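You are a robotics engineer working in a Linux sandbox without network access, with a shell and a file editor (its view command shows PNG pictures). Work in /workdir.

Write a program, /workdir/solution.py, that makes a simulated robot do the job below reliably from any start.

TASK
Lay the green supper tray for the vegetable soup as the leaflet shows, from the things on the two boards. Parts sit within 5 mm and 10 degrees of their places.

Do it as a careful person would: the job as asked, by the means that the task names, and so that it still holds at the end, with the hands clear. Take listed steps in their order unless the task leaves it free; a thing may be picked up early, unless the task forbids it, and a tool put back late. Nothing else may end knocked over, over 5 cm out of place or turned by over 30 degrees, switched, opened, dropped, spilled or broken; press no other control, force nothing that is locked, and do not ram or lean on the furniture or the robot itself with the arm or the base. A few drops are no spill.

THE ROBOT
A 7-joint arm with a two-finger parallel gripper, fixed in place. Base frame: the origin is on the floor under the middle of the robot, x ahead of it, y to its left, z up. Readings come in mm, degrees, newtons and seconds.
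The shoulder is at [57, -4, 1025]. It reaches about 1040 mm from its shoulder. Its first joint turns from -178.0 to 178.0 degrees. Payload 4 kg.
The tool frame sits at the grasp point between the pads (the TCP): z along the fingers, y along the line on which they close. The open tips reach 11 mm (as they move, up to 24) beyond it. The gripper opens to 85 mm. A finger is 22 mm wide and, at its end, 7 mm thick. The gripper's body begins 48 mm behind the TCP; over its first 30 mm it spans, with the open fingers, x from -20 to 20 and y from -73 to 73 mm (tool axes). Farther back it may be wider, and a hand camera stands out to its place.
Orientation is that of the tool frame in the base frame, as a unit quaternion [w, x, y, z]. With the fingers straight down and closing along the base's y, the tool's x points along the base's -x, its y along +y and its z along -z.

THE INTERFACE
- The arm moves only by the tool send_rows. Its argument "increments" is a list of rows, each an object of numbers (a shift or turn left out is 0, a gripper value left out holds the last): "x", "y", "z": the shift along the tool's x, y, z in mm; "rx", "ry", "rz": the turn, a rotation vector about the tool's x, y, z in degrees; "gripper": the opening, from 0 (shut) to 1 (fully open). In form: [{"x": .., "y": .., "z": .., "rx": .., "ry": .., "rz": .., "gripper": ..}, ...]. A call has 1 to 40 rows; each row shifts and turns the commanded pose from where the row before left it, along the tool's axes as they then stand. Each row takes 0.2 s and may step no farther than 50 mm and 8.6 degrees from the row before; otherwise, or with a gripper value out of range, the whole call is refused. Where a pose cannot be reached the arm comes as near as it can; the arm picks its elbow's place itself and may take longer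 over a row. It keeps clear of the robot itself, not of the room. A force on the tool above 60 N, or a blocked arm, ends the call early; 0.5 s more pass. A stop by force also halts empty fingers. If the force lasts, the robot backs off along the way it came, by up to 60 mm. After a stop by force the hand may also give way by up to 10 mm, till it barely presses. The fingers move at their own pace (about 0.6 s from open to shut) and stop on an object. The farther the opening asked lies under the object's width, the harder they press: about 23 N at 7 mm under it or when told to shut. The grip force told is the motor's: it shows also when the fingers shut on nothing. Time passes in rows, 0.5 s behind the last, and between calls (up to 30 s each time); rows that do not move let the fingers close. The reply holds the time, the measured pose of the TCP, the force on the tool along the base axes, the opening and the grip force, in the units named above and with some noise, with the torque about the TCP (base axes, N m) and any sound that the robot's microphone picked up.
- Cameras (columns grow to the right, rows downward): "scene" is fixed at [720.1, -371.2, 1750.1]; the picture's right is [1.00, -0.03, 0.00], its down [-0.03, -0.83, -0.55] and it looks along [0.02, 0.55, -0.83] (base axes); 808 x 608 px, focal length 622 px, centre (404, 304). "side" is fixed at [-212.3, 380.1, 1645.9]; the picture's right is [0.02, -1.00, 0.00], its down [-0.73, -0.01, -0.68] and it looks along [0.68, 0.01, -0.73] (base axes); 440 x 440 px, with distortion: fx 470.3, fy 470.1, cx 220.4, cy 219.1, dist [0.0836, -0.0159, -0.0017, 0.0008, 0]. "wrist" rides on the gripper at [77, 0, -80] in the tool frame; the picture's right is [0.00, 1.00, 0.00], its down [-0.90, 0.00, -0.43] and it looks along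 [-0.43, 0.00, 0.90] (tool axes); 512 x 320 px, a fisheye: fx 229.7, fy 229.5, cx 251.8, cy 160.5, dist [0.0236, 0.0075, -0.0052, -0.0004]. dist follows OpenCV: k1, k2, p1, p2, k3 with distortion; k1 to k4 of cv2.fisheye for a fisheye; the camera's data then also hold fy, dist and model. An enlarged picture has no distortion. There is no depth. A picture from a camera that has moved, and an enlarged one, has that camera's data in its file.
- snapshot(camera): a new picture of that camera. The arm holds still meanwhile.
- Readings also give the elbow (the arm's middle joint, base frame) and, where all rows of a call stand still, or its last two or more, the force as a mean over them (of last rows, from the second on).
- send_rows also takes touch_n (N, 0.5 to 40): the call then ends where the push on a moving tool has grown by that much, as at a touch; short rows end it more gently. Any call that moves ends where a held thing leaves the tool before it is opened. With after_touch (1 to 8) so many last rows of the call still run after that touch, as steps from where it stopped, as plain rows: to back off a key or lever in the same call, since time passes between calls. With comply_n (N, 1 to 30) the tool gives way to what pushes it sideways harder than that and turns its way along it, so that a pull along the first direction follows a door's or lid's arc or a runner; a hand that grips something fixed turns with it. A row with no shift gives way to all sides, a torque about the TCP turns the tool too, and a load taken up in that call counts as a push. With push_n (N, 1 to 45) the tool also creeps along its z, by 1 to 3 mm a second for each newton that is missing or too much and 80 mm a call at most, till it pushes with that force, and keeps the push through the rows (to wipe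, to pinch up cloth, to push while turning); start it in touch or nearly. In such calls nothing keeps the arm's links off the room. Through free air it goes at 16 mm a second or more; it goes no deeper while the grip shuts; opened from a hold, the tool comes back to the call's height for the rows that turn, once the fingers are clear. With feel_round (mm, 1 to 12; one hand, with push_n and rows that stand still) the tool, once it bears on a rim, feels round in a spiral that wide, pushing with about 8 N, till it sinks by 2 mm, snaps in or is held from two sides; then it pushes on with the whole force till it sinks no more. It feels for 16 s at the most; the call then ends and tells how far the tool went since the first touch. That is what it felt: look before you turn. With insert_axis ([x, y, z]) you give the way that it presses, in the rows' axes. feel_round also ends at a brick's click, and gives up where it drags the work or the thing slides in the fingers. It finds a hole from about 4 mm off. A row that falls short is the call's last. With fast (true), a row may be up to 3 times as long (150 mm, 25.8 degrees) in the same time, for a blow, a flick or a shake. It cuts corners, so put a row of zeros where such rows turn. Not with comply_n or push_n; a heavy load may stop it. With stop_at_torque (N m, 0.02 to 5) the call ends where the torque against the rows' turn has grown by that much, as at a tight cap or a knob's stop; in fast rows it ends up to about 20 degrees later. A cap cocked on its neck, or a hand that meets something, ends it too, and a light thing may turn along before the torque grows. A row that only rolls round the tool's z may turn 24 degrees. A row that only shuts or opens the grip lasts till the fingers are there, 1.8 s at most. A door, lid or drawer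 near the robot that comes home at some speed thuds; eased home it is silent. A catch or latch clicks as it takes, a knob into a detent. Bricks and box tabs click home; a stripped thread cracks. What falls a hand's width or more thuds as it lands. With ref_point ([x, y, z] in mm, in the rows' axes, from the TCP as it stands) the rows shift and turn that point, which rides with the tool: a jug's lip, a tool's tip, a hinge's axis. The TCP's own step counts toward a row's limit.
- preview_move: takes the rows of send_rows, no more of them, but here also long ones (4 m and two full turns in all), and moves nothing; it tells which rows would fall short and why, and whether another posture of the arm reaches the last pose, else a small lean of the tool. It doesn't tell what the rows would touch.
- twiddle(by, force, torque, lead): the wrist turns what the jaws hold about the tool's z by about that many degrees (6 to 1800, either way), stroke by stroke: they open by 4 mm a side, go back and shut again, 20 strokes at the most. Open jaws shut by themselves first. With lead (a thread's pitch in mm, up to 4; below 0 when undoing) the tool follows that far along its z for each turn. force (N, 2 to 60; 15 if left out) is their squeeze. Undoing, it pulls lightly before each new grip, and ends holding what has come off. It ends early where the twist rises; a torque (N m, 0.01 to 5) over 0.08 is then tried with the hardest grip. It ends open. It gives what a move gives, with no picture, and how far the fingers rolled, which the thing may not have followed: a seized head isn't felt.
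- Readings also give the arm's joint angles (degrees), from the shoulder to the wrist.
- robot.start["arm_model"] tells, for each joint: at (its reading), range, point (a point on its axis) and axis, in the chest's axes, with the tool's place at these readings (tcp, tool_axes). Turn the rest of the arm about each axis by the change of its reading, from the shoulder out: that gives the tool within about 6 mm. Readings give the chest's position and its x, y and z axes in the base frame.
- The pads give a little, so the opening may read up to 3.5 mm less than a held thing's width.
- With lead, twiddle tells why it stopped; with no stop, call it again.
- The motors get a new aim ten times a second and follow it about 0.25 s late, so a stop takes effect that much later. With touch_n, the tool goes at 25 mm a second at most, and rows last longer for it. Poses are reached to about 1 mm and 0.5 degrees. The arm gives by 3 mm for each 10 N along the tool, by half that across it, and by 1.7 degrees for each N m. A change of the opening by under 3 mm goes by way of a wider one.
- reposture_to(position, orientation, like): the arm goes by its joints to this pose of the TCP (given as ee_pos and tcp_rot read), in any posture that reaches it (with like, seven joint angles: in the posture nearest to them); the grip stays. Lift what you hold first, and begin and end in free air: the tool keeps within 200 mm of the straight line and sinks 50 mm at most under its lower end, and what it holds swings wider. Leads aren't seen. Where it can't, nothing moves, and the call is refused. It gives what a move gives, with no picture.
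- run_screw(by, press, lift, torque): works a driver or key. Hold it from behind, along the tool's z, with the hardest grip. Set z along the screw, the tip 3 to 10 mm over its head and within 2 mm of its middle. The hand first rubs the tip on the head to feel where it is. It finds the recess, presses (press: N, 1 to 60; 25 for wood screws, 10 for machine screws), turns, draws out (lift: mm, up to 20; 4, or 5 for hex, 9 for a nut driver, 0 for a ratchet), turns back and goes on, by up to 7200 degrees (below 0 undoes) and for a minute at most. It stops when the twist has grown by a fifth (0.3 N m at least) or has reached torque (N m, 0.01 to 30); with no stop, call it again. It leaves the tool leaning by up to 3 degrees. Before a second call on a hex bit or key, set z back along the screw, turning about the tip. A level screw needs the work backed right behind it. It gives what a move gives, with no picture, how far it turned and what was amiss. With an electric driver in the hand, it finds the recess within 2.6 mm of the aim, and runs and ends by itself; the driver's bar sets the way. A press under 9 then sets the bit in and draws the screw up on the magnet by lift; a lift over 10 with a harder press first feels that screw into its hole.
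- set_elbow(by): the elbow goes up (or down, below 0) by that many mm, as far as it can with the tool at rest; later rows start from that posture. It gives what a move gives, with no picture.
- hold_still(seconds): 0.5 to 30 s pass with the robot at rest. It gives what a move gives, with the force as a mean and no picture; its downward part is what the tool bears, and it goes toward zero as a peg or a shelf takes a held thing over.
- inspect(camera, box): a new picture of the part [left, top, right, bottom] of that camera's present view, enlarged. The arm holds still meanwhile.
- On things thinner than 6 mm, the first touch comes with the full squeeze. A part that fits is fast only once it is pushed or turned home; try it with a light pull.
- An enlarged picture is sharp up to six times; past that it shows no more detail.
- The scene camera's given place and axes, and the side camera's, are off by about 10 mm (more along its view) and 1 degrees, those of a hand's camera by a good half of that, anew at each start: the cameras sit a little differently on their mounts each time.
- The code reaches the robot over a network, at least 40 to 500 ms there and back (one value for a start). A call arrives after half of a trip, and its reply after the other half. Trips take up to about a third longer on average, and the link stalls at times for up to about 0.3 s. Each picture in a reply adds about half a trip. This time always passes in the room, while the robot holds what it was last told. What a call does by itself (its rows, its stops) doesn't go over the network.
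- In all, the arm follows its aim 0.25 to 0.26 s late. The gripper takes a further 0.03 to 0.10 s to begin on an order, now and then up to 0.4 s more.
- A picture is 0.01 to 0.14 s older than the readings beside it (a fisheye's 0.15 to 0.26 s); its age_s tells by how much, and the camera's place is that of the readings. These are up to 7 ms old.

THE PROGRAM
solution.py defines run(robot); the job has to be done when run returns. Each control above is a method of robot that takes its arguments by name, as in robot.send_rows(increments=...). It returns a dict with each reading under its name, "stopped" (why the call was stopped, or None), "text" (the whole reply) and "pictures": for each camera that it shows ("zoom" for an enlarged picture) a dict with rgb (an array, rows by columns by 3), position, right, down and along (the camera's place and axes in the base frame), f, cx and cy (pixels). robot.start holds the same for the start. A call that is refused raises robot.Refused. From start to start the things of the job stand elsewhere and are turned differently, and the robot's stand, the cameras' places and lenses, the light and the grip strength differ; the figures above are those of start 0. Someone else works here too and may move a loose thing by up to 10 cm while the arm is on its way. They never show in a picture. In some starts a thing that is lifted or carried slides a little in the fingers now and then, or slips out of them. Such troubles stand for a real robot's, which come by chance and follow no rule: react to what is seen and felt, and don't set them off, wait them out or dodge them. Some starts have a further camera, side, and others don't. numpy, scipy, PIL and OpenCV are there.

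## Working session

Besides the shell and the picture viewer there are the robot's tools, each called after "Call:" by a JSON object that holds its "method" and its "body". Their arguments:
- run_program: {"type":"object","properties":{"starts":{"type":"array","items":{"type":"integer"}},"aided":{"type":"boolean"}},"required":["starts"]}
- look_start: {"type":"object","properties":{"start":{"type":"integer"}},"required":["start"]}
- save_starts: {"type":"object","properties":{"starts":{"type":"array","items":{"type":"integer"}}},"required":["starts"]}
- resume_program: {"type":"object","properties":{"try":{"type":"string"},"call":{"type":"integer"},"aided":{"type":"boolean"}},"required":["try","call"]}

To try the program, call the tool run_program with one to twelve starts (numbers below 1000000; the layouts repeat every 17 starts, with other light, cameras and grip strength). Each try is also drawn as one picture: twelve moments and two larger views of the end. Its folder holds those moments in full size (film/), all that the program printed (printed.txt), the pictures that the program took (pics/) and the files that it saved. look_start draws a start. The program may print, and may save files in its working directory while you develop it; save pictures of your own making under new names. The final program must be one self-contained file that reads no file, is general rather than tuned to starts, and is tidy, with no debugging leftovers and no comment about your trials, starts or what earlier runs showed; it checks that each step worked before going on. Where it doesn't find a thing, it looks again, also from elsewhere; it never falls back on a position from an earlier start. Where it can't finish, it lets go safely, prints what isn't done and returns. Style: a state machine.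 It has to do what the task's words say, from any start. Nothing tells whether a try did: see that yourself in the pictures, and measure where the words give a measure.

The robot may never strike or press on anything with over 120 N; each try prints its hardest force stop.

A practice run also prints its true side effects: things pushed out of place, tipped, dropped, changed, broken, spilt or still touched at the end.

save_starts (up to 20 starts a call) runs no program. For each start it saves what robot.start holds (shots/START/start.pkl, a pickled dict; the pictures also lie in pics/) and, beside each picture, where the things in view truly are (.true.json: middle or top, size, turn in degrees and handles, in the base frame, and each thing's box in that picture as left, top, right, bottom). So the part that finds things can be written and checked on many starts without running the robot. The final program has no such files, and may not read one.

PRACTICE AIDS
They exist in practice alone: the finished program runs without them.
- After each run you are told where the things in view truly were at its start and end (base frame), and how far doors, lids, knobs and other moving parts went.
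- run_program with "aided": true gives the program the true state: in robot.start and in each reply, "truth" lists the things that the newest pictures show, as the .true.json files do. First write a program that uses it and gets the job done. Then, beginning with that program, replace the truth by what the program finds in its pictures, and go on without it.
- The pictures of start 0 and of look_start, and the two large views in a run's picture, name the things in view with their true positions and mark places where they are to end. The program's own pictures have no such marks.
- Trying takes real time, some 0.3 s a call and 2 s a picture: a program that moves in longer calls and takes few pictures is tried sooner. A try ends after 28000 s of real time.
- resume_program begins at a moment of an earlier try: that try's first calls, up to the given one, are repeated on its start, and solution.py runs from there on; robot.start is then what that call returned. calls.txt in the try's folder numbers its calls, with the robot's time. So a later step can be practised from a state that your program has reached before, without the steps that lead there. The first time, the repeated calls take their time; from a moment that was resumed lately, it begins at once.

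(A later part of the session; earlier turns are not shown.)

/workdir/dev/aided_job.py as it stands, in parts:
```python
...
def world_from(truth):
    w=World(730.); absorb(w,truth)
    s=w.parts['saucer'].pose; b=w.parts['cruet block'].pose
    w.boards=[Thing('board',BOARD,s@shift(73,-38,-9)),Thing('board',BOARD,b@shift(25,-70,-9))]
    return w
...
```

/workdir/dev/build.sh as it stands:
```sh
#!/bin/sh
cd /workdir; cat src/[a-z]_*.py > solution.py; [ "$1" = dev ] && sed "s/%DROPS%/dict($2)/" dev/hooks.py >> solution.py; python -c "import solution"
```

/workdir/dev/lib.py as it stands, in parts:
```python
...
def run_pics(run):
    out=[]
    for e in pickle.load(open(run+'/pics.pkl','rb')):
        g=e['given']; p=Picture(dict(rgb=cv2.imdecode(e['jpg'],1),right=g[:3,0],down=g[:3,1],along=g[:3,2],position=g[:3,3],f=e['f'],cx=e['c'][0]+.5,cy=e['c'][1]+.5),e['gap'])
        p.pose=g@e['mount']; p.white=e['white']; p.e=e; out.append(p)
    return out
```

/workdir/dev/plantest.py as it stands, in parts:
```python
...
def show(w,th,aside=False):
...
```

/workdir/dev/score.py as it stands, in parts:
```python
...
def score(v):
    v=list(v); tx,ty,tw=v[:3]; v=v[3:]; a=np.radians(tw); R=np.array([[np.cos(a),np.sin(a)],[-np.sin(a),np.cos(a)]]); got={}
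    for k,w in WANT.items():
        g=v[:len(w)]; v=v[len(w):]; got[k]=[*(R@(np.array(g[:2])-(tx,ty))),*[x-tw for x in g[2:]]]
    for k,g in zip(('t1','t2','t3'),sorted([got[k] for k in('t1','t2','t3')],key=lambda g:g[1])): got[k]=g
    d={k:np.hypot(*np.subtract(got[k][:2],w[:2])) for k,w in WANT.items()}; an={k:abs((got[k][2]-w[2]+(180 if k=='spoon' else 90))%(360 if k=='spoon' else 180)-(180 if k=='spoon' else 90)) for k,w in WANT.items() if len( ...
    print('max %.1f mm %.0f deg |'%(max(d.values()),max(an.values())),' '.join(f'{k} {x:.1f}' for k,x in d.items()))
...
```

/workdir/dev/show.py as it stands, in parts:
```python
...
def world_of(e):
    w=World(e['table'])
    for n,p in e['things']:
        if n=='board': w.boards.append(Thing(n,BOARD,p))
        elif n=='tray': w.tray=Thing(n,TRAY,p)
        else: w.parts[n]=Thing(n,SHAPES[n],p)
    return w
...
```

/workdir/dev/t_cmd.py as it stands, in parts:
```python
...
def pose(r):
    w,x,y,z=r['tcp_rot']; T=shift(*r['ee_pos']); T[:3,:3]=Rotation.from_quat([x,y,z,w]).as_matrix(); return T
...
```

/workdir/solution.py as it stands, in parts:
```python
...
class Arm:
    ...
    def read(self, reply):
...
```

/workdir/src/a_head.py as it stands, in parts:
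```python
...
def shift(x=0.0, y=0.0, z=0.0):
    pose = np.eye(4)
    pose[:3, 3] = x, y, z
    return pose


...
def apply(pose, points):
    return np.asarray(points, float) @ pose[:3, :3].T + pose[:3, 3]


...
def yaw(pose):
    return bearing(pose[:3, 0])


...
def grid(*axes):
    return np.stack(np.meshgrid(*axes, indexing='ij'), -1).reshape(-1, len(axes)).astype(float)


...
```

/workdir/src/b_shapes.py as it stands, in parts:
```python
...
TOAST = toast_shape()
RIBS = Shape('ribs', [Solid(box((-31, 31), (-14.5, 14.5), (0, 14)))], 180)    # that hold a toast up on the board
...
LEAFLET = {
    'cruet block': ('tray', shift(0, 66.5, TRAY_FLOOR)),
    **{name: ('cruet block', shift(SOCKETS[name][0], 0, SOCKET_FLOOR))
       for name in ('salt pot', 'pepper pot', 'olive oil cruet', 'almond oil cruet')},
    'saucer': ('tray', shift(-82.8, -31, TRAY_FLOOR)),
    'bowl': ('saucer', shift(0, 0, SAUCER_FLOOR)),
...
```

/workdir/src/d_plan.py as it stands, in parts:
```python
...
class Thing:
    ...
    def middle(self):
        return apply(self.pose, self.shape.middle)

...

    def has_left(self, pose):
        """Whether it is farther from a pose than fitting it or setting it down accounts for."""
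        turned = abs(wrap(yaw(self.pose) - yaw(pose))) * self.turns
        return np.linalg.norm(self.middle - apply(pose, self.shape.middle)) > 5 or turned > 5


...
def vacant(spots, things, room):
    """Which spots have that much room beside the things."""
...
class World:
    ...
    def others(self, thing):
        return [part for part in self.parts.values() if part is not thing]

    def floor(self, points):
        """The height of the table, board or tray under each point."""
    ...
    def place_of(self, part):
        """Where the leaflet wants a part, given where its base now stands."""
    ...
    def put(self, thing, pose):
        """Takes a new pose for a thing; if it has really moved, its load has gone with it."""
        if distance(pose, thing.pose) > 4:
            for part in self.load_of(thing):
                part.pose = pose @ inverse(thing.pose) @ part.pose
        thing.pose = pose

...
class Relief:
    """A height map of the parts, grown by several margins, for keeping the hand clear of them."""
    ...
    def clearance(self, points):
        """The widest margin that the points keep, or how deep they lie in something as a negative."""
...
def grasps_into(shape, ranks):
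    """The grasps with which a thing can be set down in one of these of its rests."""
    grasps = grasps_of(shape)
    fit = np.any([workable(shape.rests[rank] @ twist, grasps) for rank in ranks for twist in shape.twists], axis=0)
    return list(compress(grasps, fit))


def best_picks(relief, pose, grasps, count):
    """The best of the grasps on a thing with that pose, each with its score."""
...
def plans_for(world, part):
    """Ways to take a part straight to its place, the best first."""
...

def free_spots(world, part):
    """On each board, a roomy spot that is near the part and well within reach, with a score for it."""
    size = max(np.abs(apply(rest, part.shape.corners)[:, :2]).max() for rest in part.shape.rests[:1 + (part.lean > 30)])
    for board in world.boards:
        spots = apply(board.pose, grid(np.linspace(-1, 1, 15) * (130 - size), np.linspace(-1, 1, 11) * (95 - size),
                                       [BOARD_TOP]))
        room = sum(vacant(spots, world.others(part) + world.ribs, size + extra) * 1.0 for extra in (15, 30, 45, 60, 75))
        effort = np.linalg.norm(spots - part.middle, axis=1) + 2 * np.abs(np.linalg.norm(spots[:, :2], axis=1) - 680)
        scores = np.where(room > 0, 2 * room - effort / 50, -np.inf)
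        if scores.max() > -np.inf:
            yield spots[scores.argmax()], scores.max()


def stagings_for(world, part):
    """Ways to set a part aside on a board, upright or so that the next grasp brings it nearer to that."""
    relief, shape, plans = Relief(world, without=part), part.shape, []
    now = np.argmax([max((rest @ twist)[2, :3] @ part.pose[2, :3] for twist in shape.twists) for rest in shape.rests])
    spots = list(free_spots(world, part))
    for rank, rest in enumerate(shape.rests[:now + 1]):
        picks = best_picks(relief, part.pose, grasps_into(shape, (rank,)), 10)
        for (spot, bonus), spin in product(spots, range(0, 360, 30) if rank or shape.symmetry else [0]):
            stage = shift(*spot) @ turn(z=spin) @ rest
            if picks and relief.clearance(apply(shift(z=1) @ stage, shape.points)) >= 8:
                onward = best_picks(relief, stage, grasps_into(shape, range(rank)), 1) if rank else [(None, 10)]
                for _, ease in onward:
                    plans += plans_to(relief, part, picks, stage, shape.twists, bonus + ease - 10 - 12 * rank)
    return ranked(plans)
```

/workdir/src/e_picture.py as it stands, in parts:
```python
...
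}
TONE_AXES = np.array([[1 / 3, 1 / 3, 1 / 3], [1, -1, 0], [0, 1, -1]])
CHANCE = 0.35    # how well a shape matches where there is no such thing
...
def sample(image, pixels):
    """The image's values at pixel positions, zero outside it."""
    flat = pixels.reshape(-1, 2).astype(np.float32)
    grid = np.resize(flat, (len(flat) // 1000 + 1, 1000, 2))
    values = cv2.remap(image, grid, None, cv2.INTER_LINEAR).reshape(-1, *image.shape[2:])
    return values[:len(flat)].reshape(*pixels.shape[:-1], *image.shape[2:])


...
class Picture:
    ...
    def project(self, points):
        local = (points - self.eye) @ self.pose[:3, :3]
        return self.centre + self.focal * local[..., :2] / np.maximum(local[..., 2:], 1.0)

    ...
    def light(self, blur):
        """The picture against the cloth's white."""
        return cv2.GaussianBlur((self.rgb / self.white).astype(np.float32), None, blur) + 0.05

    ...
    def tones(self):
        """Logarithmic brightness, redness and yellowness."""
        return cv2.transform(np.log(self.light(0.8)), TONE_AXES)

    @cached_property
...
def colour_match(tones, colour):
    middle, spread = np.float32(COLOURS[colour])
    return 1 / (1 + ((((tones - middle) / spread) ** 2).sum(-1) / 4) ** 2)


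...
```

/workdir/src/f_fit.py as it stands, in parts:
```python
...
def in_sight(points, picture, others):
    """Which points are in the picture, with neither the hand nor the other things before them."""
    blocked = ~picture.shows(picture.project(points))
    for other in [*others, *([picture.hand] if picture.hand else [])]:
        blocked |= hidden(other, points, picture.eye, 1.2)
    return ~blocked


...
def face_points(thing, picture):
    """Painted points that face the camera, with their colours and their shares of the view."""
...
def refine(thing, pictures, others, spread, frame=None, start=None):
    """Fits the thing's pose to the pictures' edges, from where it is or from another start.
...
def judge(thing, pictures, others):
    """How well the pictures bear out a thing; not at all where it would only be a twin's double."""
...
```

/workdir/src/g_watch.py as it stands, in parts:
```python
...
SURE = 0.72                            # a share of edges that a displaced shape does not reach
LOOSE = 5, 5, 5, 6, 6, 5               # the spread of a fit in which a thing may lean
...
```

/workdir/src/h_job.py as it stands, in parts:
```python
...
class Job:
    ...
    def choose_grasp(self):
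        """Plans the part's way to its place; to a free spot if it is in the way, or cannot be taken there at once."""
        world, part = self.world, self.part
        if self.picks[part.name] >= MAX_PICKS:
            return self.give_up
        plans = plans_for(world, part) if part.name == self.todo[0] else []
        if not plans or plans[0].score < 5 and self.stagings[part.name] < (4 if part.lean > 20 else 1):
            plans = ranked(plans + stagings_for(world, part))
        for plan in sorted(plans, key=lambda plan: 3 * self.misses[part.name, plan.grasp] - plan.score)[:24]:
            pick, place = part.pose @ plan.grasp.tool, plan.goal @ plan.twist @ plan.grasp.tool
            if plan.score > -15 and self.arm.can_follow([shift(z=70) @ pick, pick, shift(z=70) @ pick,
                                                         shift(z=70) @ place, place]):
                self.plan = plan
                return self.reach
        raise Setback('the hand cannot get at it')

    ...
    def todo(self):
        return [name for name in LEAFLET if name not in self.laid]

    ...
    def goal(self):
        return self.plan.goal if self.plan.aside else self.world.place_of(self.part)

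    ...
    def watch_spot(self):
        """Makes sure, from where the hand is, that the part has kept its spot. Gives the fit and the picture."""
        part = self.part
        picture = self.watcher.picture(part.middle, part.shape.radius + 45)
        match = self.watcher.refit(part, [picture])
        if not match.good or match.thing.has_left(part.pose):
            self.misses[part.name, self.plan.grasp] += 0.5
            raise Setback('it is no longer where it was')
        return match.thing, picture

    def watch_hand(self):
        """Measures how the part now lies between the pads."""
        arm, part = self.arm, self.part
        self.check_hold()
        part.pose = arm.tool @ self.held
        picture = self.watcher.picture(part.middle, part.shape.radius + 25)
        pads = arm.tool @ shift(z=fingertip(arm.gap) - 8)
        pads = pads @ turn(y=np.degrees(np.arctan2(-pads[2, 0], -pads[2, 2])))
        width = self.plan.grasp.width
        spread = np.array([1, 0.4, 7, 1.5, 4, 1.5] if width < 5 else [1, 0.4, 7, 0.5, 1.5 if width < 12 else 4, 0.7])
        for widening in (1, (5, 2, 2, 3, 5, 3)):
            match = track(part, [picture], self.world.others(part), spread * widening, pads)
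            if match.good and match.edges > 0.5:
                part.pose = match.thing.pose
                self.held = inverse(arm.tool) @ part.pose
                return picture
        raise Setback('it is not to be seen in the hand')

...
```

View /workdir/pics/a.png

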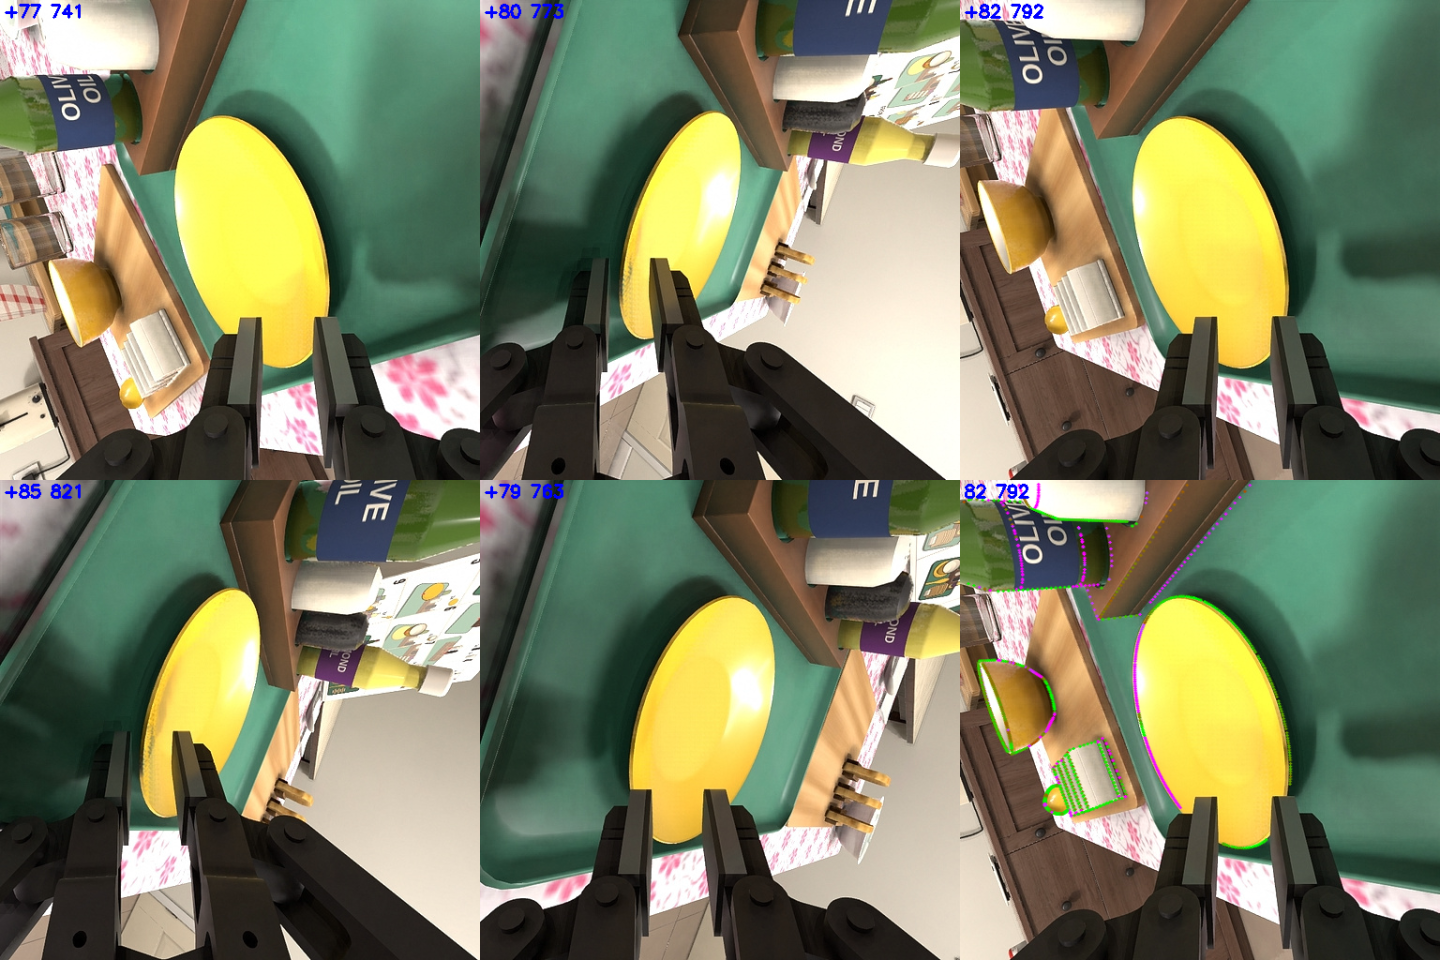

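```bash
cd /workdir; cat > dev/t_clip.py <<'E'
from dev.lib import *
from dev.show import world_of
P=run_pics('runs/025_start132')
rows=[]
for i in (76,77,78,79,80,81,82,85,87,88,89,90):
    p=P[i]; w=world_of(p.e); th=w.parts['saucer']
    pts,col,sh=face_points(th,p); ok=in_sight(pts,p,w.others(th)); px=p.project(pts[ok])
    rgb=sample(p.rgb,px); t=sample(p.tones,px)
    print(i,np.median(rgb,0),np.median(t,0).round(2),'clip',(rgb[:,0]>=250).mean().round(2),p.white.round())
    rows.append(np.hstack([rgb,t]))
R=np.vstack(rows)
for lo,hi in ((120,140),(140,160),(160,180),(180,195),(195,205),(205,215),(215,225),(225,235),(235,245),(245,256)):
    s=R[(R[:,1]>=lo)&(R[:,1]<hi)]
    if len(s): print('G',lo,len(s),np.median(s,0).round(2))
E
python -m dev.t_clip; cat > dev/t_stage.py <<'E'
from dev.lib import *
from dev.show import world_of
P=run_pics('runs/025_start130'); w=world_of(P[-1].e)
w.ribs=[Thing('ribs',RIBS,w.parts[n].pose) for n in ('far toast','middle toast','near toast')]
for n,t in w.parts.items(): print(n,t.middle.round())
for b in w.supports: print(b.middle.round(),yaw(b.pose))
part=w.parts['salt pot']
print(list(free_spots(w,part)))
rel=Relief(w,without=part)
print([(round(s,1)) for g,s in best_picks(rel,part.pose,grasps_into(part.shape,(0,)),10)])
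for spot,b in free_spots(w,part): print(rel.clearance(apply(shift(*spot)@shift(z=1),part.shape.points)))
print([round(p.score,1) for p in stagings_for(w,part)[:10]])
E
python -m dev.t_stage; sed -n '/INJECTED SHOVE/,$p' runs/025_start130/log.txt | grep "ASIDE\|SETBACK\|next_step" | head -20 | cut -c1-200
```

```text
76 [254. 209.  71.] [-0.29  0.12  0.93] clip 0.72 [232. 216. 214.]
77 [255.  254.   89.5] [-0.14 -0.07  0.95] clip 0.99 [232. 216. 214.]
78 [254. 213.  72.] [-0.27  0.1   0.92] clip 0.75 [232. 216. 214.]
79 [254. 229.  91.] [-0.17  0.03  0.84] clip 0.93 [232. 216. 214.]
80 [255. 254. 118.] [-0.06 -0.07  0.7 ] clip 0.96 [232. 216. 214.]
81 [253. 201.  67.] [-0.31  0.15  0.93] clip 0.58 [232. 216. 214.]
82 [254. 240.  87.] [-0.18 -0.01  0.94] clip 0.96 [232. 216. 214.]
85 [254. 242.  96.] [-0.14 -0.02  0.82] clip 0.89 [232. 216. 214.]
87 [254. 219.  83.] [-0.21  0.07  0.89] clip 0.9 [232. 216. 214.]
88 [254.  225.   92.5] [-0.17  0.05  0.82] clip 0.87 [232. 216. 214.]
89 [254.  254.  103.5] [-0.1  -0.07  0.83] clip 0.96 [232. 216. 214.]
90 [254. 241.  95.] [-0.14 -0.02  0.87] clip 0.94 [232. 216. 214.]
G 120 3 [ 1.53e+02  1.29e+02  4.80e+01 -6.50e-01  1.00e-01  8.60e-01]
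G 140 4 [ 1.79e+02  1.50e+02  6.75e+01 -6.10e-01  1.10e-01  7.70e-01]
G 160 34 [ 2.250e+02  1.745e+02  5.400e+01 -4.300e-01  1.700e-01  1.010e+00]
G 180 126 [ 2.400e+02  1.885e+02  6.200e+01 -3.600e-01  1.600e-01  1.010e+00]
G 195 144 [ 2.53e+02  2.00e+02  6.70e+01 -3.10e-01  1.50e-01  9.90e-01]
G 205 151 [ 2.54e+02  2.10e+02  7.20e+01 -2.70e-01  1.10e-01  9.70e-01]
G 215 177 [ 2.54e+02  2.19e+02  8.00e+01 -2.20e-01  7.00e-02  9.10e-01]
G 225 221 [ 2.54e+02  2.30e+02  9.10e+01 -1.70e-01  3.00e-02  8.50e-01]
G 235 193 [ 2.54e+02  2.39e+02  9.70e+01 -1.40e-01 -1.00e-02  8.30e-01]
G 245 503 [ 2.54e+02  2.54e+02  1.12e+02 -8.00e-02 -7.00e-02  7.50e-01]
cruet block [591. 350. 747.]
bowl [350. 515. 766.]
saucer [254. 626. 748.]
toast rack [267. 445. 755.]
olive oil cruet [687. 134. 797.]
almond oil cruet [676.  19. 797.]
far toast [780. -43. 768.]
middle toast [755. -69. 768.]
near toast [804. -17. 768.]
pepper pot [653.  80. 770.]
salt pot [574. 367. 770.]
spoon [183. 543. 753.]
[757.  46. 735.] -43.38813356214972
[271. 547. 735.] -49.88020659203219
[514. 330. 738.] -44.42126667902916
[(array([787.66608288, 126.30384899, 739.32618222]), np.float64(-3.1747984332299986))]
[np.float64(10.9), np.float64(10.8), np.float64(10.7), np.float64(10.6), np.float64(10.4), np.float64(10.3), np.float64(10.2), np.float64(10.1), np.float64(9.9), np.float64(9.8)]
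14
[]
 449.8 olive oil cruet next_step gap 84.5 sq 0.1 misplaced [0.3 0. ] out/side 0.2 0.1 ERR [ 0.9  0.2 -1. ] tilt 0/0 TRAY ERR [ 0.5 -0.8  0.3] tilt 0/0 yaw -0.4
 449.8 olive oil cruet reach gap 84.5 sq 0.1 score 36.6 w36 pick -15 [-0. -0.  0.] place 30 ASIDE [686. 134. 797.] up [0. 0. 1.]
 505.3 pepper pot next_step gap 84.9 sq 0.1 misplaced [1.1 0. ] out/side 0.6 -0.9 ERR [ 0.7 -0.5 -0.5] tilt 0/0 TRAY ERR [ 0.5 -0.8  0.3] tilt 0/0 yaw -0.4
 505.3 pepper pot reach gap 84.9 sq 0.1 score 22.5 w31 pick 90 [-0. -0.  0.] place 90 ASIDE [653.  79. 770.] up [0. 0. 1.]
 569.0 salt pot next_step gap 85.1 sq 0.0 misplaced [1.2 0. ] out/side 0.7 -0.9 ERR [ 0.5 -0.6 -0.5] tilt 0/0 TRAY ERR [ 0.5 -0.8  0.3] tilt 0/0 yaw -0.4
 569.0 SETBACK the hand cannot get at it
 573.2 salt pot next_step gap 85.1 sq 0.1 misplaced [1.2 0. ] out/side 0.7 -0.9 ERR [ 0.4 -0.6 -0.5] tilt 0/0 TRAY ERR [ 0.5 -0.8  0.3] tilt 0/0 yaw -0.4
 573.2 SETBACK the hand cannot get at it
 576.9 salt pot next_step gap 85.1 sq 0.1 misplaced [1.2 0. ] out/side 0.7 -0.9 ERR [ 0.4 -0.6 -0.5] tilt 0/0 TRAY ERR [ 0.5 -0.8  0.3] tilt 0/0 yaw -0.4
 576.9 SETBACK the hand cannot get at it
 580.6 salt pot next_step gap 85.1 sq 0.0 misplaced [1.2 0. ] out/side 0.7 -0.9 ERR [ 0.4 -0.6 -0.5] tilt 0/0 TRAY ERR [ 0.5 -0.8  0.3] tilt 0/0 yaw -0.4
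 580.6 SETBACK the hand cannot get at it
 584.4 salt pot next_step gap 85.1 sq 0.1 misplaced [1.2 0. ] out/side 0.7 -0.9 ERR [ 0.4 -0.6 -0.5] tilt 0/0 TRAY ERR [ 0.5 -0.8  0.3] tilt 0/0 yaw -0.4
 584.4 SETBACK the hand cannot get at it
 588.9 salt pot next_step gap 85.1 sq 0.1 misplaced [1.2 0. ] out/side 0.7 -0.9 ERR [ 0.5 -0.6 -0.5] tilt 0/0 TRAY ERR [ 0.5 -0.8  0.3] tilt 0/0 yaw -0.4
 588.9 SETBACK the hand cannot get at it
 593.1 salt pot next_step gap 85.1 sq 0.1 misplaced [1.2 0. ] out/side 0.7 -0.9 ERR [ 0.5 -0.6 -0.5] tilt 0/0 TRAY ERR [ 0.5 -0.8  0.3] tilt 0/0 yaw -0.4
 593.1 SETBACK the hand cannot get at it
 597.0 salt pot next_step gap 85.1 sq 0.0 misplaced [1.2 0. ] out/side 0.7 -0.9 ERR [ 0.4 -0.6 -0.5] tilt 0/0 TRAY ERR [ 0.5 -0.8  0.3] tilt 0/0 yaw -0.4
 597.0 SETBACK the hand cannot get at it
```

```bash
cd /workdir; cat > /tmp/e1.py <<'E'
from dev.ed import *
sub('src/e_picture.py','''        """Logarithmic brightness, redness and yellowness."""
        return cv2.transform(np.log(self.light(0.8)), TONE_AXES)
''','''        """Logarithmic brightness, redness and yellowness, and whether the red is overexposed."""
        glare = np.clip(self.rgb[..., 0].astype(np.float32) - 245, 0, 6) / 6
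        return np.dstack([cv2.transform(np.log(self.light(0.8)), TONE_AXES), glare])
''')
sub('src/e_picture.py','''    return 1 / (1 + ((((tones - middle) / spread) ** 2).sum(-1) / 4) ** 2)
''','''    off = (tones[..., :3] - middle) / (spread * (1 + tones[..., 3:] * GLARE_SPREAD))
    return 1 / (1 + ((off ** 2).sum(-1) / 4) ** 2)
''')
sub('src/e_picture.py','''TONE_AXES =''','''GLARE_SPREAD = np.float32([0.3, 3, 0.3])    # how much more they vary where the picture is overexposed
TONE_AXES =''')
sub('src/h_job.py','''            if match.good and match.edges > 0.5:
''','''            if match.edges > (0.5 if match.good else SURE):
''')
sub('src/h_job.py','''        if not match.good or match.thing.has_left(part.pose):
''','''        if not (match.good or match.edges > SURE) or match.thing.has_left(part.pose, slack=7):
''')
sub('src/d_plan.py','''    def has_left(self, pose):''','''    def has_left(self, pose, slack=5):''')
sub('src/d_plan.py','''apply(pose, self.shape.middle)) > 5 or turned > 5''','''apply(pose, self.shape.middle)) > slack or turned > slack''')
cut('src/d_plan.py','def free_spots(','def stagings_for(','''def free_spots(world, part, waiting):
    """Roomy spots near the part and well within reach, off the place of the part that waits; each with a score."""
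    size = max(np.abs(apply(rest, part.shape.corners)[:, :2]).max() for rest in part.shape.rests[:1 + (part.lean > 30)])
    area = grid(np.linspace(-1, 1, 15) * (130 - size), np.linspace(-1, 1, 11) * (95 - size), [0])
    spots = np.vstack([apply(support.pose, area) for support in world.supports])
    spots[:, 2] = world.floor(spots)
    things = world.others(part) + world.ribs + [replace(waiting, pose=world.place_of(waiting))]
    room = sum(vacant(spots, things, size + extra) * 1.0 for extra in (12, 28, 44, 60, 75))
    effort = np.linalg.norm(spots - part.middle, axis=1) + 2 * np.abs(np.linalg.norm(spots[:, :2], axis=1) - 640)
    scores = np.where(room > 0, 2 * room - effort / 50 - 4 * ~vacant(spots, [world.tray], 0), -np.inf)
    for _ in range(4):
        best = scores.argmax()
        if scores[best] > -np.inf:
            yield spots[best], scores[best]
        scores = np.where(np.linalg.norm(spots - spots[best], axis=1) > 100, scores, -np.inf)


''')
sub('src/d_plan.py','''def stagings_for(world, part):
    """Ways to set a part aside on a board, upright or so that the next grasp brings it nearer to that."""''','''def stagings_for(world, part, waiting):
    """Ways to set a part aside, upright or so that the next grasp brings it nearer to that."""''')
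sub('src/d_plan.py','free_spots(world, part))','free_spots(world, part, waiting))')
sub('src/h_job.py','''        plans = plans_for(world, part) if part.name == self.todo[0] else []
''','''        waiting = world.parts[self.todo[0]]
        plans = plans_for(world, part) if part is waiting else []
''')
sub('src/h_job.py','stagings_for(world, part))','stagings_for(world, part, waiting))')
E
PYTHONPATH=$PYTHONPATH:/workdir python /tmp/e1.py
cat > dev/t_stage.py <<'E'
from dev.lib import *
from dev.show import world_of
P=run_pics('runs/025_start130'); w=world_of(P[-1].e)
w.ribs=[Thing('ribs',RIBS,w.parts[n].pose) for n in ('far toast','middle toast','near toast')]
part=w.parts['salt pot']; wt=w.parts['cruet block']
print([(s.round(),round(b,1)) for s,b in free_spots(w,part,wt)])
t=time.time();print([(round(p.score,1),p.goal[:2,3].round()) for p in stagings_for(w,part,wt)[:3]],time.time()-t)
P=run_pics('runs/025_start132')
for i in (76,77,78,79,80,81,82,85,87,88,89,90):
    p=P[i]; w=world_of(p.e); th=w.parts['saucer']; m=judge(refine(th,[p],w.others(th),LOOSE),[p],w.others(th)); print(i,round(m.edges,2),round(m.colour,2))
E
python -m dev.t_stage; cat dev/plantest.py | head -60
```

```text
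[(array([552., 205., 734.]), np.float64(0.6)), (array([470., 285., 734.]), np.float64(-0.4)), (array([422., 376., 734.]), np.float64(-4.1)), (array([788., 126., 739.]), np.float64(-4.8))]
[(np.float64(27.5), array([552., 205.])), (np.float64(27.5), array([552., 205.])), (np.float64(27.5), array([552., 205.]))] 3.9908907413482666
76 0.97 0.87
77 0.98 0.74
78 0.97 0.87
79 0.92 0.76
80 0.94 0.51
81 0.97 0.89
82 0.98 0.79
85 0.97 0.66
87 0.97 0.87
88 0.96 0.8
89 0.92 0.68
90 0.9 0.77
from dev.lib import *
import json
def show(w,th,aside=False):
    t=time.time(); P=[] if aside else plans_for(w,th); d=P[0].score if P else None
    if not P or P[0].score<5: P=stagings_for(w,th)
    if not P: print(th.name,'NO PLAN'); return
    p=P[0]; goal=p.goal@p.twist; pick=th.pose@p.grasp.tool; place=goal@p.grasp.tool; rel=Relief(w,th); g=p.grasp
    cl=[rel.clearance(apply(x,hand_shape(round(o)).points)) for x,o in((pick,g.opening),(place,release_opening(g)))]
    T=inverse(w.tray.pose)
    print(f'{th.name[:9]:9s} {p.score:5.1f} w{g.width} h{hand_angles(pick)[0]:4.0f}>{hand_angles(place)[0]:4.0f} lean {np.linalg.norm(hand_angles(pick)[1]):2.0f}>{np.linalg.norm(hand_angles(place)[1]):2.0f} cl',np.round(cl,1),'' if not p.aside else f'STAGE {apply(T@goal,th.shape.middle).round()} up {goal[2,:3].round(1)} (direct {d})',f'{time.time()-t:.1f}s')
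    th.pose=goal
    return p
def chain(w,th):
    for _ in range(5):
        p=show(w,th)
        if not p or not p.aside: break
    th.pose=w.place_of(th)
if __name__=='__main__':
  for k in sys.argv[1:]:
    w=world_from(json.load(open(f'shots/{k}/pics/000_scene.true.json'))['things']); print('layout',k); rng=np.random.default_rng(int(k))
    w.ribs=[Thing('r',RIBS,t.pose) for t in w.parts.values() if t.shape is TOAST]
    for n in LEAFLET:
        th=w.parts[n]; chain(w,th)
        for r in range(1,len(th.shape.rests)):
            if n in('pepper pot','olive oil cruet','middle toast') or (n=='cruet block' and r==1): continue
            sp=rng.uniform(0,360); print('  fallen',r,round(sp))
            th.pose=(w.tray.pose@shift(0,-40,3.2) if 'toast ' not in n+' ' or 'rack' in n else w.boards[1].pose@shift(-60,20,9))@(shift(60,0,0) if 'rack' in n else shift())@turn(z=sp if n!='cruet block' else 0)@th.shape.rests[r]; chain(w,th)
    print('unload')
    for n in list(LEAFLET)[::-1]:
        if LEAFLET[n][0]!='tray': show(w,w.parts[n],True)
```

```bash
cd /workdir; sed -i 's/P=stagings_for(w,th)/P=stagings_for(w,th,w.base_of(th) if aside else th)/' dev/plantest.py
cat > dev/t_unload.py <<'E'
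from dev.plantest import *
import io,contextlib
for k in sys.argv[1:]:
    w=world_from(json.load(open(f'shots/{k}/pics/000_scene.true.json'))['things']); rng=np.random.default_rng(int(k))
    w.ribs=[Thing('r',RIBS,t.pose) for t in w.parts.values() if t.shape is TOAST]
    out=[]
    for base in ('cruet block','saucer','toast rack'):
        load=[n for n in LEAFLET if LEAFLET[n][0]==base]; b=w.parts[base]
        for n in [base]+load: w.parts[n].pose=w.place_of(w.parts[n])
        d=(w.tray.pose[:3,:3]@{'cruet block':(rng.uniform(-40,40),-35,0),'saucer':(35,-5,0),'toast rack':(-35,0,0)}[base])
        w.put(b,shift(*d)@b.pose)
        with contextlib.redirect_stdout(io.StringIO()):
            for n in load[::-1]:
                p=show(w,w.parts[n],True); out.append((n[:3],None if not p else round(p.score)))
            out.append('|')
            for n in [base]+load:
                p=show(w,w.parts[n]); out.append((n[:3],None if not p else str(round(p.score))+'*'*p.aside)); w.parts[n].pose=w.place_of(w.parts[n])
        out.append('\n  ')
    print(k,' '.join(o if isinstance(o,str) else f'{o[0]}{o[1]}' for o in out).rstrip())
E
(python -m dev.t_unload 0 1 2 3 4 5 6 7 8 > /tmp/u1.txt 2>&1 &  python -m dev.t_unload 9 10 11 12 13 14 15 16 > /tmp/u2.txt 2>&1; wait); cat /tmp/u1.txt /tmp/u2.txt
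```

```text
0 alm39 oli32 pep25 sal24 | cru33 sal27 pep27 oli34 alm34 
   bow29 | sau32 bow35 
   nea4 mid-3 far21 | toa34 far26 mid21 nea24
1 alm39 oli30 pep27 sal24 | cru33 sal27 pep26 oli34 alm34 
   bow29 | sau32 bow34 
   nea4 mid-2 far21 | toa34 far26 mid21 nea18
2 alm39 oli31 pep27 sal25 | cru33 sal27 pep25 oli34 alm34 
   bow29 | sau32 bow34 
   nea5 mid-2 far22 | toa34 far26 mid23 nea23
3 alm39 oli31 pep29 sal25 | cru33 sal27 pep27 oli34 alm34 
   bow30 | sau32 bow34 
   nea4 mid1 far19 | toa34 far25 mid22 nea24
4 alm40 oli30 pep25 sal24 | cru33 sal26 pep25 oli34 alm34 
   bow30 | sau32 bow35 
   nea4 mid-2 far21 | toa34 far26 mid21 nea18
5 alm40 oli33 pep29 sal26 | cru33 sal27 pep26 oli34 alm34 
   bow30 | sau32 bow35 
   nea4 mid-2 far23 | toa34 far26 mid22 nea18
6 alm39 oli31 pep25 sal24 | cru33 sal27 pep27 oli34 alm34 
   bow30 | sau32 bow35 
   nea3 mid-2 far22 | toa34 far26 mid23 nea21
7 alm40 oli31 pep25 sal25 | cru33 sal27 pep25 oli34 alm34 
   bow30 | sau32 bow35 
   nea4 mid-2 far23 | toa34 far26 mid20 nea22
8 alm40 oli31 pep26 sal25 | cru33 sal27 pep27 oli32 alm34 
   bow29 | sau32 bow35 
   nea4 mid-2 far19 | toa34 far25 mid22 nea24
9 alm40 oli31 pep26 sal25 | cru33 sal27 pep25 oli34 alm34 
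   bow28 | sau32 bow34 
   nea4 mid-2 far19 | toa34 far25 mid18 nea23
10 alm40 oli33 pep26 sal25 | cru33 sal27 pep27 oli32 alm34 
   bow30 | sau32 bow34 
   nea5 mid0 far20 | toa34 far25 mid22 nea24
11 alm38 oli31 pep25 sal24 | cru33 sal27 pep27 oli33 alm34 
   bow30 | sau32 bow35 
   nea5 mid-1 far20 | toa34 far25 mid22 nea24
12 alm40 oli32 pep29 sal25 | cru33 sal27 pep27 oli34 alm34 
   bow31 | sau32 bow35 
   nea5 mid1 far21 | toa34 far25 mid24 nea23
13 alm40 oli32 pep28 sal25 | cru33 sal27 pep26 oli34 alm34 
   bow30 | sau32 bow35 
   nea4 mid-2 far22 | toa33 far26 mid21 nea22
14 alm39 oli32 pep27 sal25 | cru33 sal27 pep25 oli34 alm34 
   bow29 | sau32 bow35 
   nea4 mid-3 far21 | toa34 far26 mid23 nea19
15 alm40 oli31 pep26 sal24 | cru33 sal27 pep25 oli34 alm34 
   bow29 | sau32 bow34 
   nea4 mid-3 far21 | toa33 far26 mid21 nea21
16 alm40 oli31 pep28 sal25 | cru33 sal27 pep26 oli34 alm34 
   bow30 | sau32 bow34 
   nea6 mid0 far20 | toa34 far25 mid22 nea24
```

```bash
cd /workdir; grep -n "^OPT=" solution.py
```

```text
2010:OPT=dict(s130=dict(shove={'cruet block':(40,0,'olive oil cruet')},until='bowl',bowl=1,at=(.3,.9)),s131=dict(shove={'toast rack':(-30,0,'middle toast')}),s132=dict(shove={'saucer':(30,-5,'bowl')},spoon=1,over='bowl',late=1))
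```

```bash
cd /workdir; sh dev/build.sh dev "s130=dict(shove={'cruet block':(40,0,'olive oil cruet')},until='bowl',bowl=1,at=(.3,.9)),s133=dict(saucer=1,cruet=1,at=(.2,.95),until='bowl'),s132=dict(shove={'saucer':(30,-5,'bowl')},spoon=1,over='bowl',late=1)"
```

```text
(no output)
```

Call:
{"method": "run_program", "body": {"starts": [130,132,133], "aided": true}}

```text
start 130: the program ran to its end; ended at 1213 s after 518 calls; force stops 0; side effects: none; picture: runs/026_start130/film.png
truly, at the start (base frame, mm): green supper tray middle [514.0, 331.0, 738.0], turned -44.0 degrees; cruet block middle [786.0, 115.0, 752.0], turned -43.0 degrees; olive oil cruet middle [673.0, 119.0, 797.0], turned -43.0 degrees; salt pot middle [625.0, 68.0, 769.0], turned -43.0 degrees; pepper pot middle [724.0, 70.0, 769.0], turned -43.0 degrees; almond oil cruet middle [675.0, 20.0, 797.0], turned -43.0 degrees; yellow saucer middle [253.0, 627.0, 749.0], turned -50.0 degrees; yellow bowl middle [350.0, 516.0, 766.0], turned -50.0 degrees; toast rack middle [267.0, 446.0, 754.0], turned 40.0 degrees; toast half middle [754.0, -69.0, 768.0], turned -43.0 degrees; toast half middle [779.0, -43.0, 768.0], turned -43.0 degrees; toast half middle [804.0, -16.0, 768.0], turned -43.0 degrees; yellow spoon middle [181.0, 545.0, 750.0], turned -50.0 degrees; beech board middle [756.0, 47.0, 742.0], turned -43.0 degrees
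truly, at the end (base frame, mm): green supper tray middle [514.0, 330.0, 738.0], turned -44.0 degrees; cruet block middle [561.0, 379.0, 747.0], turned -44.0 degrees; olive oil cruet middle [509.0, 430.0, 798.0], turned -43.0 degrees; salt pot middle [543.0, 395.0, 770.0], turned -42.0 degrees; pepper pot middle [580.0, 362.0, 770.0], turned -44.0 degrees; almond oil cruet middle [614.0, 328.0, 798.0], turned -44.0 degrees; yellow saucer middle [433.0, 365.0, 744.0], turned -45.0 degrees; yellow bowl middle [433.0, 365.0, 765.0], turned -94.0 degrees; toast rack middle [267.0, 446.0, 754.0], turned 40.0 degrees; toast half middle [754.0, -69.0, 768.0], turned -43.0 degrees; toast half middle [779.0, -43.0, 768.0], turned -43.0 degrees; toast half middle [804.0, -17.0, 768.0], turned -43.0 degrees; yellow spoon middle [181.0, 545.0, 750.0], turned -50.0 degrees; soup spoon middle [638.0, 557.0, 768.0], turned -48.0 degrees; bread plate middle [728.0, 468.0, 749.0], turned -45.0 degrees; beech board middle [271.0, 547.0, 734.0], turned -50.0 degrees
bowl: it slipped out of the fingers
Not done: toast rack, far toast, middle toast, near toast, spoon.
t 1212.7 cpu 271 MB 759 relaid ['cruet block', 'salt pot', 'pepper pot', 'olive oil cruet'] staged {'olive oil cruet': 1, 'pepper pot': 1, 'salt pot': 1}

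start 132: the program ran to its end; ended at 1433 s after 630 calls; force stops 0; side effects: none; picture: runs/026_start132/film.png
truly, at the start (base frame, mm): green supper tray middle [530.0, 320.0, 738.0], turned -41.0 degrees; cruet block middle [805.0, 161.0, 752.0], turned -45.0 degrees; olive oil cruet middle [692.0, 167.0, 797.0], turned -45.0 degrees; salt pot middle [642.0, 117.0, 769.0], turned -45.0 degrees; pepper pot middle [741.0, 118.0, 769.0], turned -45.0 degrees; almond oil cruet middle [692.0, 68.0, 797.0], turned -45.0 degrees; yellow saucer middle [247.0, 633.0, 749.0], turned -37.0 degrees; yellow bowl middle [366.0, 546.0, 766.0], turned -37.0 degrees; toast rack middle [301.0, 460.0, 754.0], turned 53.0 degrees; toast half middle [769.0, -22.0, 768.0], turned -45.0 degrees; toast half middle [794.0, 4.0, 768.0], turned -45.0 degrees; toast half middle [820.0, 29.0, 768.0], turned -45.0 degrees; yellow spoon middle [195.0, 537.0, 750.0], turned -37.0 degrees; beech board middle [282.0, 559.0, 734.0], turned -37.0 degrees
truly, at the end (base frame, mm): green supper tray middle [530.0, 320.0, 738.0], turned -41.0 degrees; cruet block middle [574.0, 370.0, 747.0], turned -41.0 degrees; olive oil cruet middle [519.0, 418.0, 798.0], turned -41.0 degrees; salt pot middle [558.0, 386.0, 770.0], turned -41.0 degrees; pepper pot middle [593.0, 356.0, 770.0], turned -41.0 degrees; almond oil cruet middle [630.0, 322.0, 798.0], turned -41.0 degrees; yellow saucer middle [447.0, 352.0, 744.0], turned -42.0 degrees; yellow bowl middle [447.0, 351.0, 765.0], turned -41.0 degrees; toast rack middle [583.0, 230.0, 749.0], turned -41.0 degrees; toast half middle [582.0, 231.0, 769.0], turned -41.0 degrees; toast half middle [599.0, 250.0,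 769.0], turned -41.0 degrees; toast half middle [565.0, 212.0, 769.0], turned -41.0 degrees; yellow spoon middle [515.0, 284.0, 745.0], turned -131.0 degrees; beech board middle [773.0, 93.0, 742.0], turned -45.0 degrees; bread plate middle [728.0, 468.0, 749.0], turned -45.0 degrees; bread slice middle [746.0, 473.0, 769.0]
cruet block: the fingers met something beside it
spoon: it slipped out of the fingers
The tray is laid.
t 1433.1 cpu 318 MB 755 relaid ['saucer', 'bowl'] staged {'bowl': 1}

start 133: the program ran to its end; ended at 1033 s after 429 calls; force stops 0; side effects: none; picture: runs/026_start133/film.png
truly, at the start (base frame, mm): green supper tray middle [533.0, 320.0, 738.0], turned -43.0 degrees; cruet block middle [809.0, 122.0, 752.0], turned -46.0 degrees; olive oil cruet middle [696.0, 131.0, 797.0], turned -46.0 degrees; salt pot middle [645.0, 83.0, 769.0], turned -46.0 degrees; pepper pot middle [744.0, 81.0, 769.0], turned -46.0 degrees; almond oil cruet middle [694.0, 32.0, 797.0], turned -46.0 degrees; yellow saucer middle [264.0, 678.0, 749.0], turned -49.0 degrees; yellow bowl middle [361.0, 568.0, 766.0], turned -49.0 degrees; toast rack middle [280.0, 498.0, 754.0], turned 41.0 degrees; toast half middle [768.0, -60.0, 768.0], turned -46.0 degrees; toast half middle [794.0, -35.0, 768.0], turned -46.0 degrees; toast half middle [820.0, -10.0, 768.0], turned -46.0 degrees; yellow spoon middle [193.0, 595.0, 750.0], turned -49.0 degrees; beech board middle [282.0, 599.0, 734.0], turned -49.0 degrees
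truly, at the end (base frame, mm): green supper tray middle [533.0, 319.0, 738.0], turned -43.0 degrees; cruet block middle [579.0, 369.0, 747.0], turned -43.0 degrees; olive oil cruet middle [525.0, 418.0, 798.0], turned -85.0 degrees; salt pot middle [561.0, 386.0, 770.0], turned -43.0 degrees; pepper pot middle [597.0, 353.0, 770.0], turned -43.0 degrees; almond oil cruet middle [634.0, 319.0, 798.0], turned -172.0 degrees; yellow saucer middle [453.0, 354.0, 744.0], turned -89.0 degrees; yellow bowl middle [453.0, 353.0, 765.0], turned -43.0 degrees; toast rack middle [280.0, 498.0, 754.0], turned 41.0 degrees; toast half middle [768.0, -60.0, 768.0], turned -46.0 degrees; toast half middle [794.0, -35.0, 768.0], turned -46.0 degrees; toast half middle [820.0, -10.0, 768.0], turned -46.0 degrees; yellow spoon middle [193.0, 595.0, 750.0], turned -49.0 degrees; bread plate middle [728.0, 468.0, 749.0], turned -45.0 degrees; soup spoon middle [638.0, 557.0, 768.0], turned -48.0 degrees; bread slice middle [746.0, 473.0, 769.0]
olive oil cruet: it slipped out of the fingers
almond oil cruet: it slipped out of the fingers
almond oil cruet: it is no longer where it was
saucer: it slipped out of the fingers
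Not done: toast rack, far toast, middle toast, near toast, spoon.
t 1033.4 cpu 285 MB 778 relaid [] staged {'almond oil cruet': 1}
```

```bash
cd /workdir; grep -n -B12 -A12 "met something beside" runs/026_start132/log.txt | grep -v "pic [0-9]*$" | cut -c1-210; python -m dev.score runs/026_start132 runs/026_start130 runs/026_start133
```

```text
34- 108.2    search salt pot n3 0.51/0.76/3.0  at [642.7 116.8 769.7] lean 0 ERR [ 0.7 -0.2  0.7] tilt 0/0 1.4s
35- 108.2    search salt pot n3 0.25/0.67/2.8 NOTGOOD at [140.5 627.1 769.7] lean 0 ERR [-501.5  510.1    0.7] tilt 0/0 1.3s
36- 108.2    search spoon n3 0.00/0.00/0.0 NOTGOOD at [773.9  92.6 744.2] lean 0 ERR [ 578.9 -444.4   -8.8] tilt 0/23 yaw -7.6 3.3s
37- 108.2    search spoon n3 0.88/0.82/3.0  at [196.6 535.4 753.2] lean 0 ERR [ 1.6 -1.6  0.2] tilt 0/23 yaw -0.1 3.0s
38- 108.2 cruet block look gap 85.0 sq 0.1 
40- 146.1    track cruet block n1 0.84/0.50/1.0  at [805.2 160.3 752.2] lean 0 moved 0.2 ERR [ 0.2 -0.7  0.2] tilt 0/0 yaw 0.4 0.5s
41- 146.1 cruet block choose_grasp gap 85.0 sq 0.0 
42- 146.1 cruet block reach gap 85.0 sq 0.0 score 21.5 w54 pick -45 [-14. -14.   0.] place -41 call 33
44- 154.0    track cruet block n1 0.81/0.53/1.0  at [805.2 160.1 752.2] lean 0 moved 0.2 ERR [ 0.2 -0.9  0.2] tilt 0/0 yaw 0.3 0.4s
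45- 161.7    !! stopped in row 6: the force on the tool changed by as much as was aske [] [784.2, 180.7, 784.8] [-0.6, 0.3, 0.9]
46: 161.7 SETBACK the fingers met something beside it
47- 161.7 cruet block recover gap 66.4 sq 0.3 
48- 164.6 cruet block look gap 65.8 sq 0.1 
50- 170.4    track cruet block n1 0.11/0.49/1.0 NOTGOOD at [801.5 160.8 752.2] lean 0 moved 3.8 ERR [-9.5 29.8  0.2] tilt 0/0 yaw 6.9 0.4s
51- 170.4    search cruet block n1 0.81/0.46/1.0  at [811.7 130.7 752.2] lean 0 ERR [ 0.7 -0.3  0.2] tilt 0/0 yaw -0.1 0.7s
55- 185.8    track cruet block n3 0.41/0.46/3.0 NOTGOOD at [778.4 163.7 752.2] lean 0 moved 27.0 ERR [-32.6  32.7   0.2] tilt 0/0 yaw -0.1 1.3s
56- 185.8    search cruet block n3 0.82/0.53/3.0  at [811.4 130.6 752.2] lean 0 ERR [ 0.4 -0.4  0.2] tilt 0/0 yaw -0.1 2.1s
57- 185.8 cruet block choose_grasp gap 85.1 sq 0.0 
58- 185.8 cruet block reach gap 85.1 sq 0.0 score 24.8 w54 pick -45 [-21. -21.   0.] place -41
026_start132 max 2.5 mm 0 deg | block 0.4 olive 0.5 salt 2.5 pepper 2.0 almond 1.3 saucer 1.1 bowl 0.2 rack 2.5 t1 2.1 t2 2.1 t3 2.1 spoon 0.7
026_start130 max 403.8 mm 84 deg | block 1.4 olive 2.0 salt 0.5 pepper 2.7 almond 1.6 saucer 0.2 bowl 0.2 rack 360.6 t1 357.7 t2 355.9 t3 354.4 spoon 403.8
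026_start133 max 449.9 mm 84 deg | block 1.5 olive 0.6 salt 2.0 pepper 2.0 almond 2.5 saucer 2.1 bowl 1.7 rack 405.0 t1 338.0 t2 338.2 t3 338.8 spoon 449.9
```

```bash
cd /workdir; sh dev/build.sh; awk 'length>120{print FILENAME": "FNR": "length}' src/*.py; python - <<'E'
import ast,re
s=open('solution.py').read(); t=ast.parse(s)
names=set()
for n in ast.walk(t):
    if isinstance(n,(ast.FunctionDef,ast.ClassDef)): names.add(n.name)
    if isinstance(n,ast.Assign):
        for x in ast.walk(n.targets[0]):
            if isinstance(x,ast.Name) and x.id.isupper(): names.add(x.id)
            if isinstance(x,ast.Attribute): names.add(x.attr)
    if isinstance(n,(ast.Import,ast.ImportFrom)):
        for a in n.names: names.add((a.asname or a.name))
print([n for n in names if len(re.findall(r'\b'+re.escape(n)+r'\b',s))<2])
# unused args / locals
for f in ast.walk(t):
    if isinstance(f,ast.FunctionDef):
        loads={x.id for x in ast.walk(f) if isinstance(x,ast.Name) and isinstance(x.ctx,ast.Load)}
        st={x.id for x in ast.walk(f) if isinstance(x,ast.Name) and isinstance(x.ctx,ast.Store)}|{a.arg for a in f.args.args}
        u=st-loads-{'_','self'}
        if u: print(f.name,u)
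E
grep -n "\.force\b\|roll\b" solution.py; python -m pyflakes solution.py 2>&1 | head; wc solution.py
```

```text
src/d_plan.py: 92: 122
['__post_init__']
carry {'arm'}
83:def downward(heading, pitch=0.0, roll=0.0):
85:    return turn(z=heading) @ turn(x=180) @ turn(y=pitch) @ turn(x=roll)
374:        self.force = np.array(reply['contact_force'])
1107:    segments = [np.stack([line, np.roll(line, 1, axis=0)], axis=1) for line in thing.shape.lines]
python3.13: No module named pyflakes
 1947 11286 94918 solution.py
```

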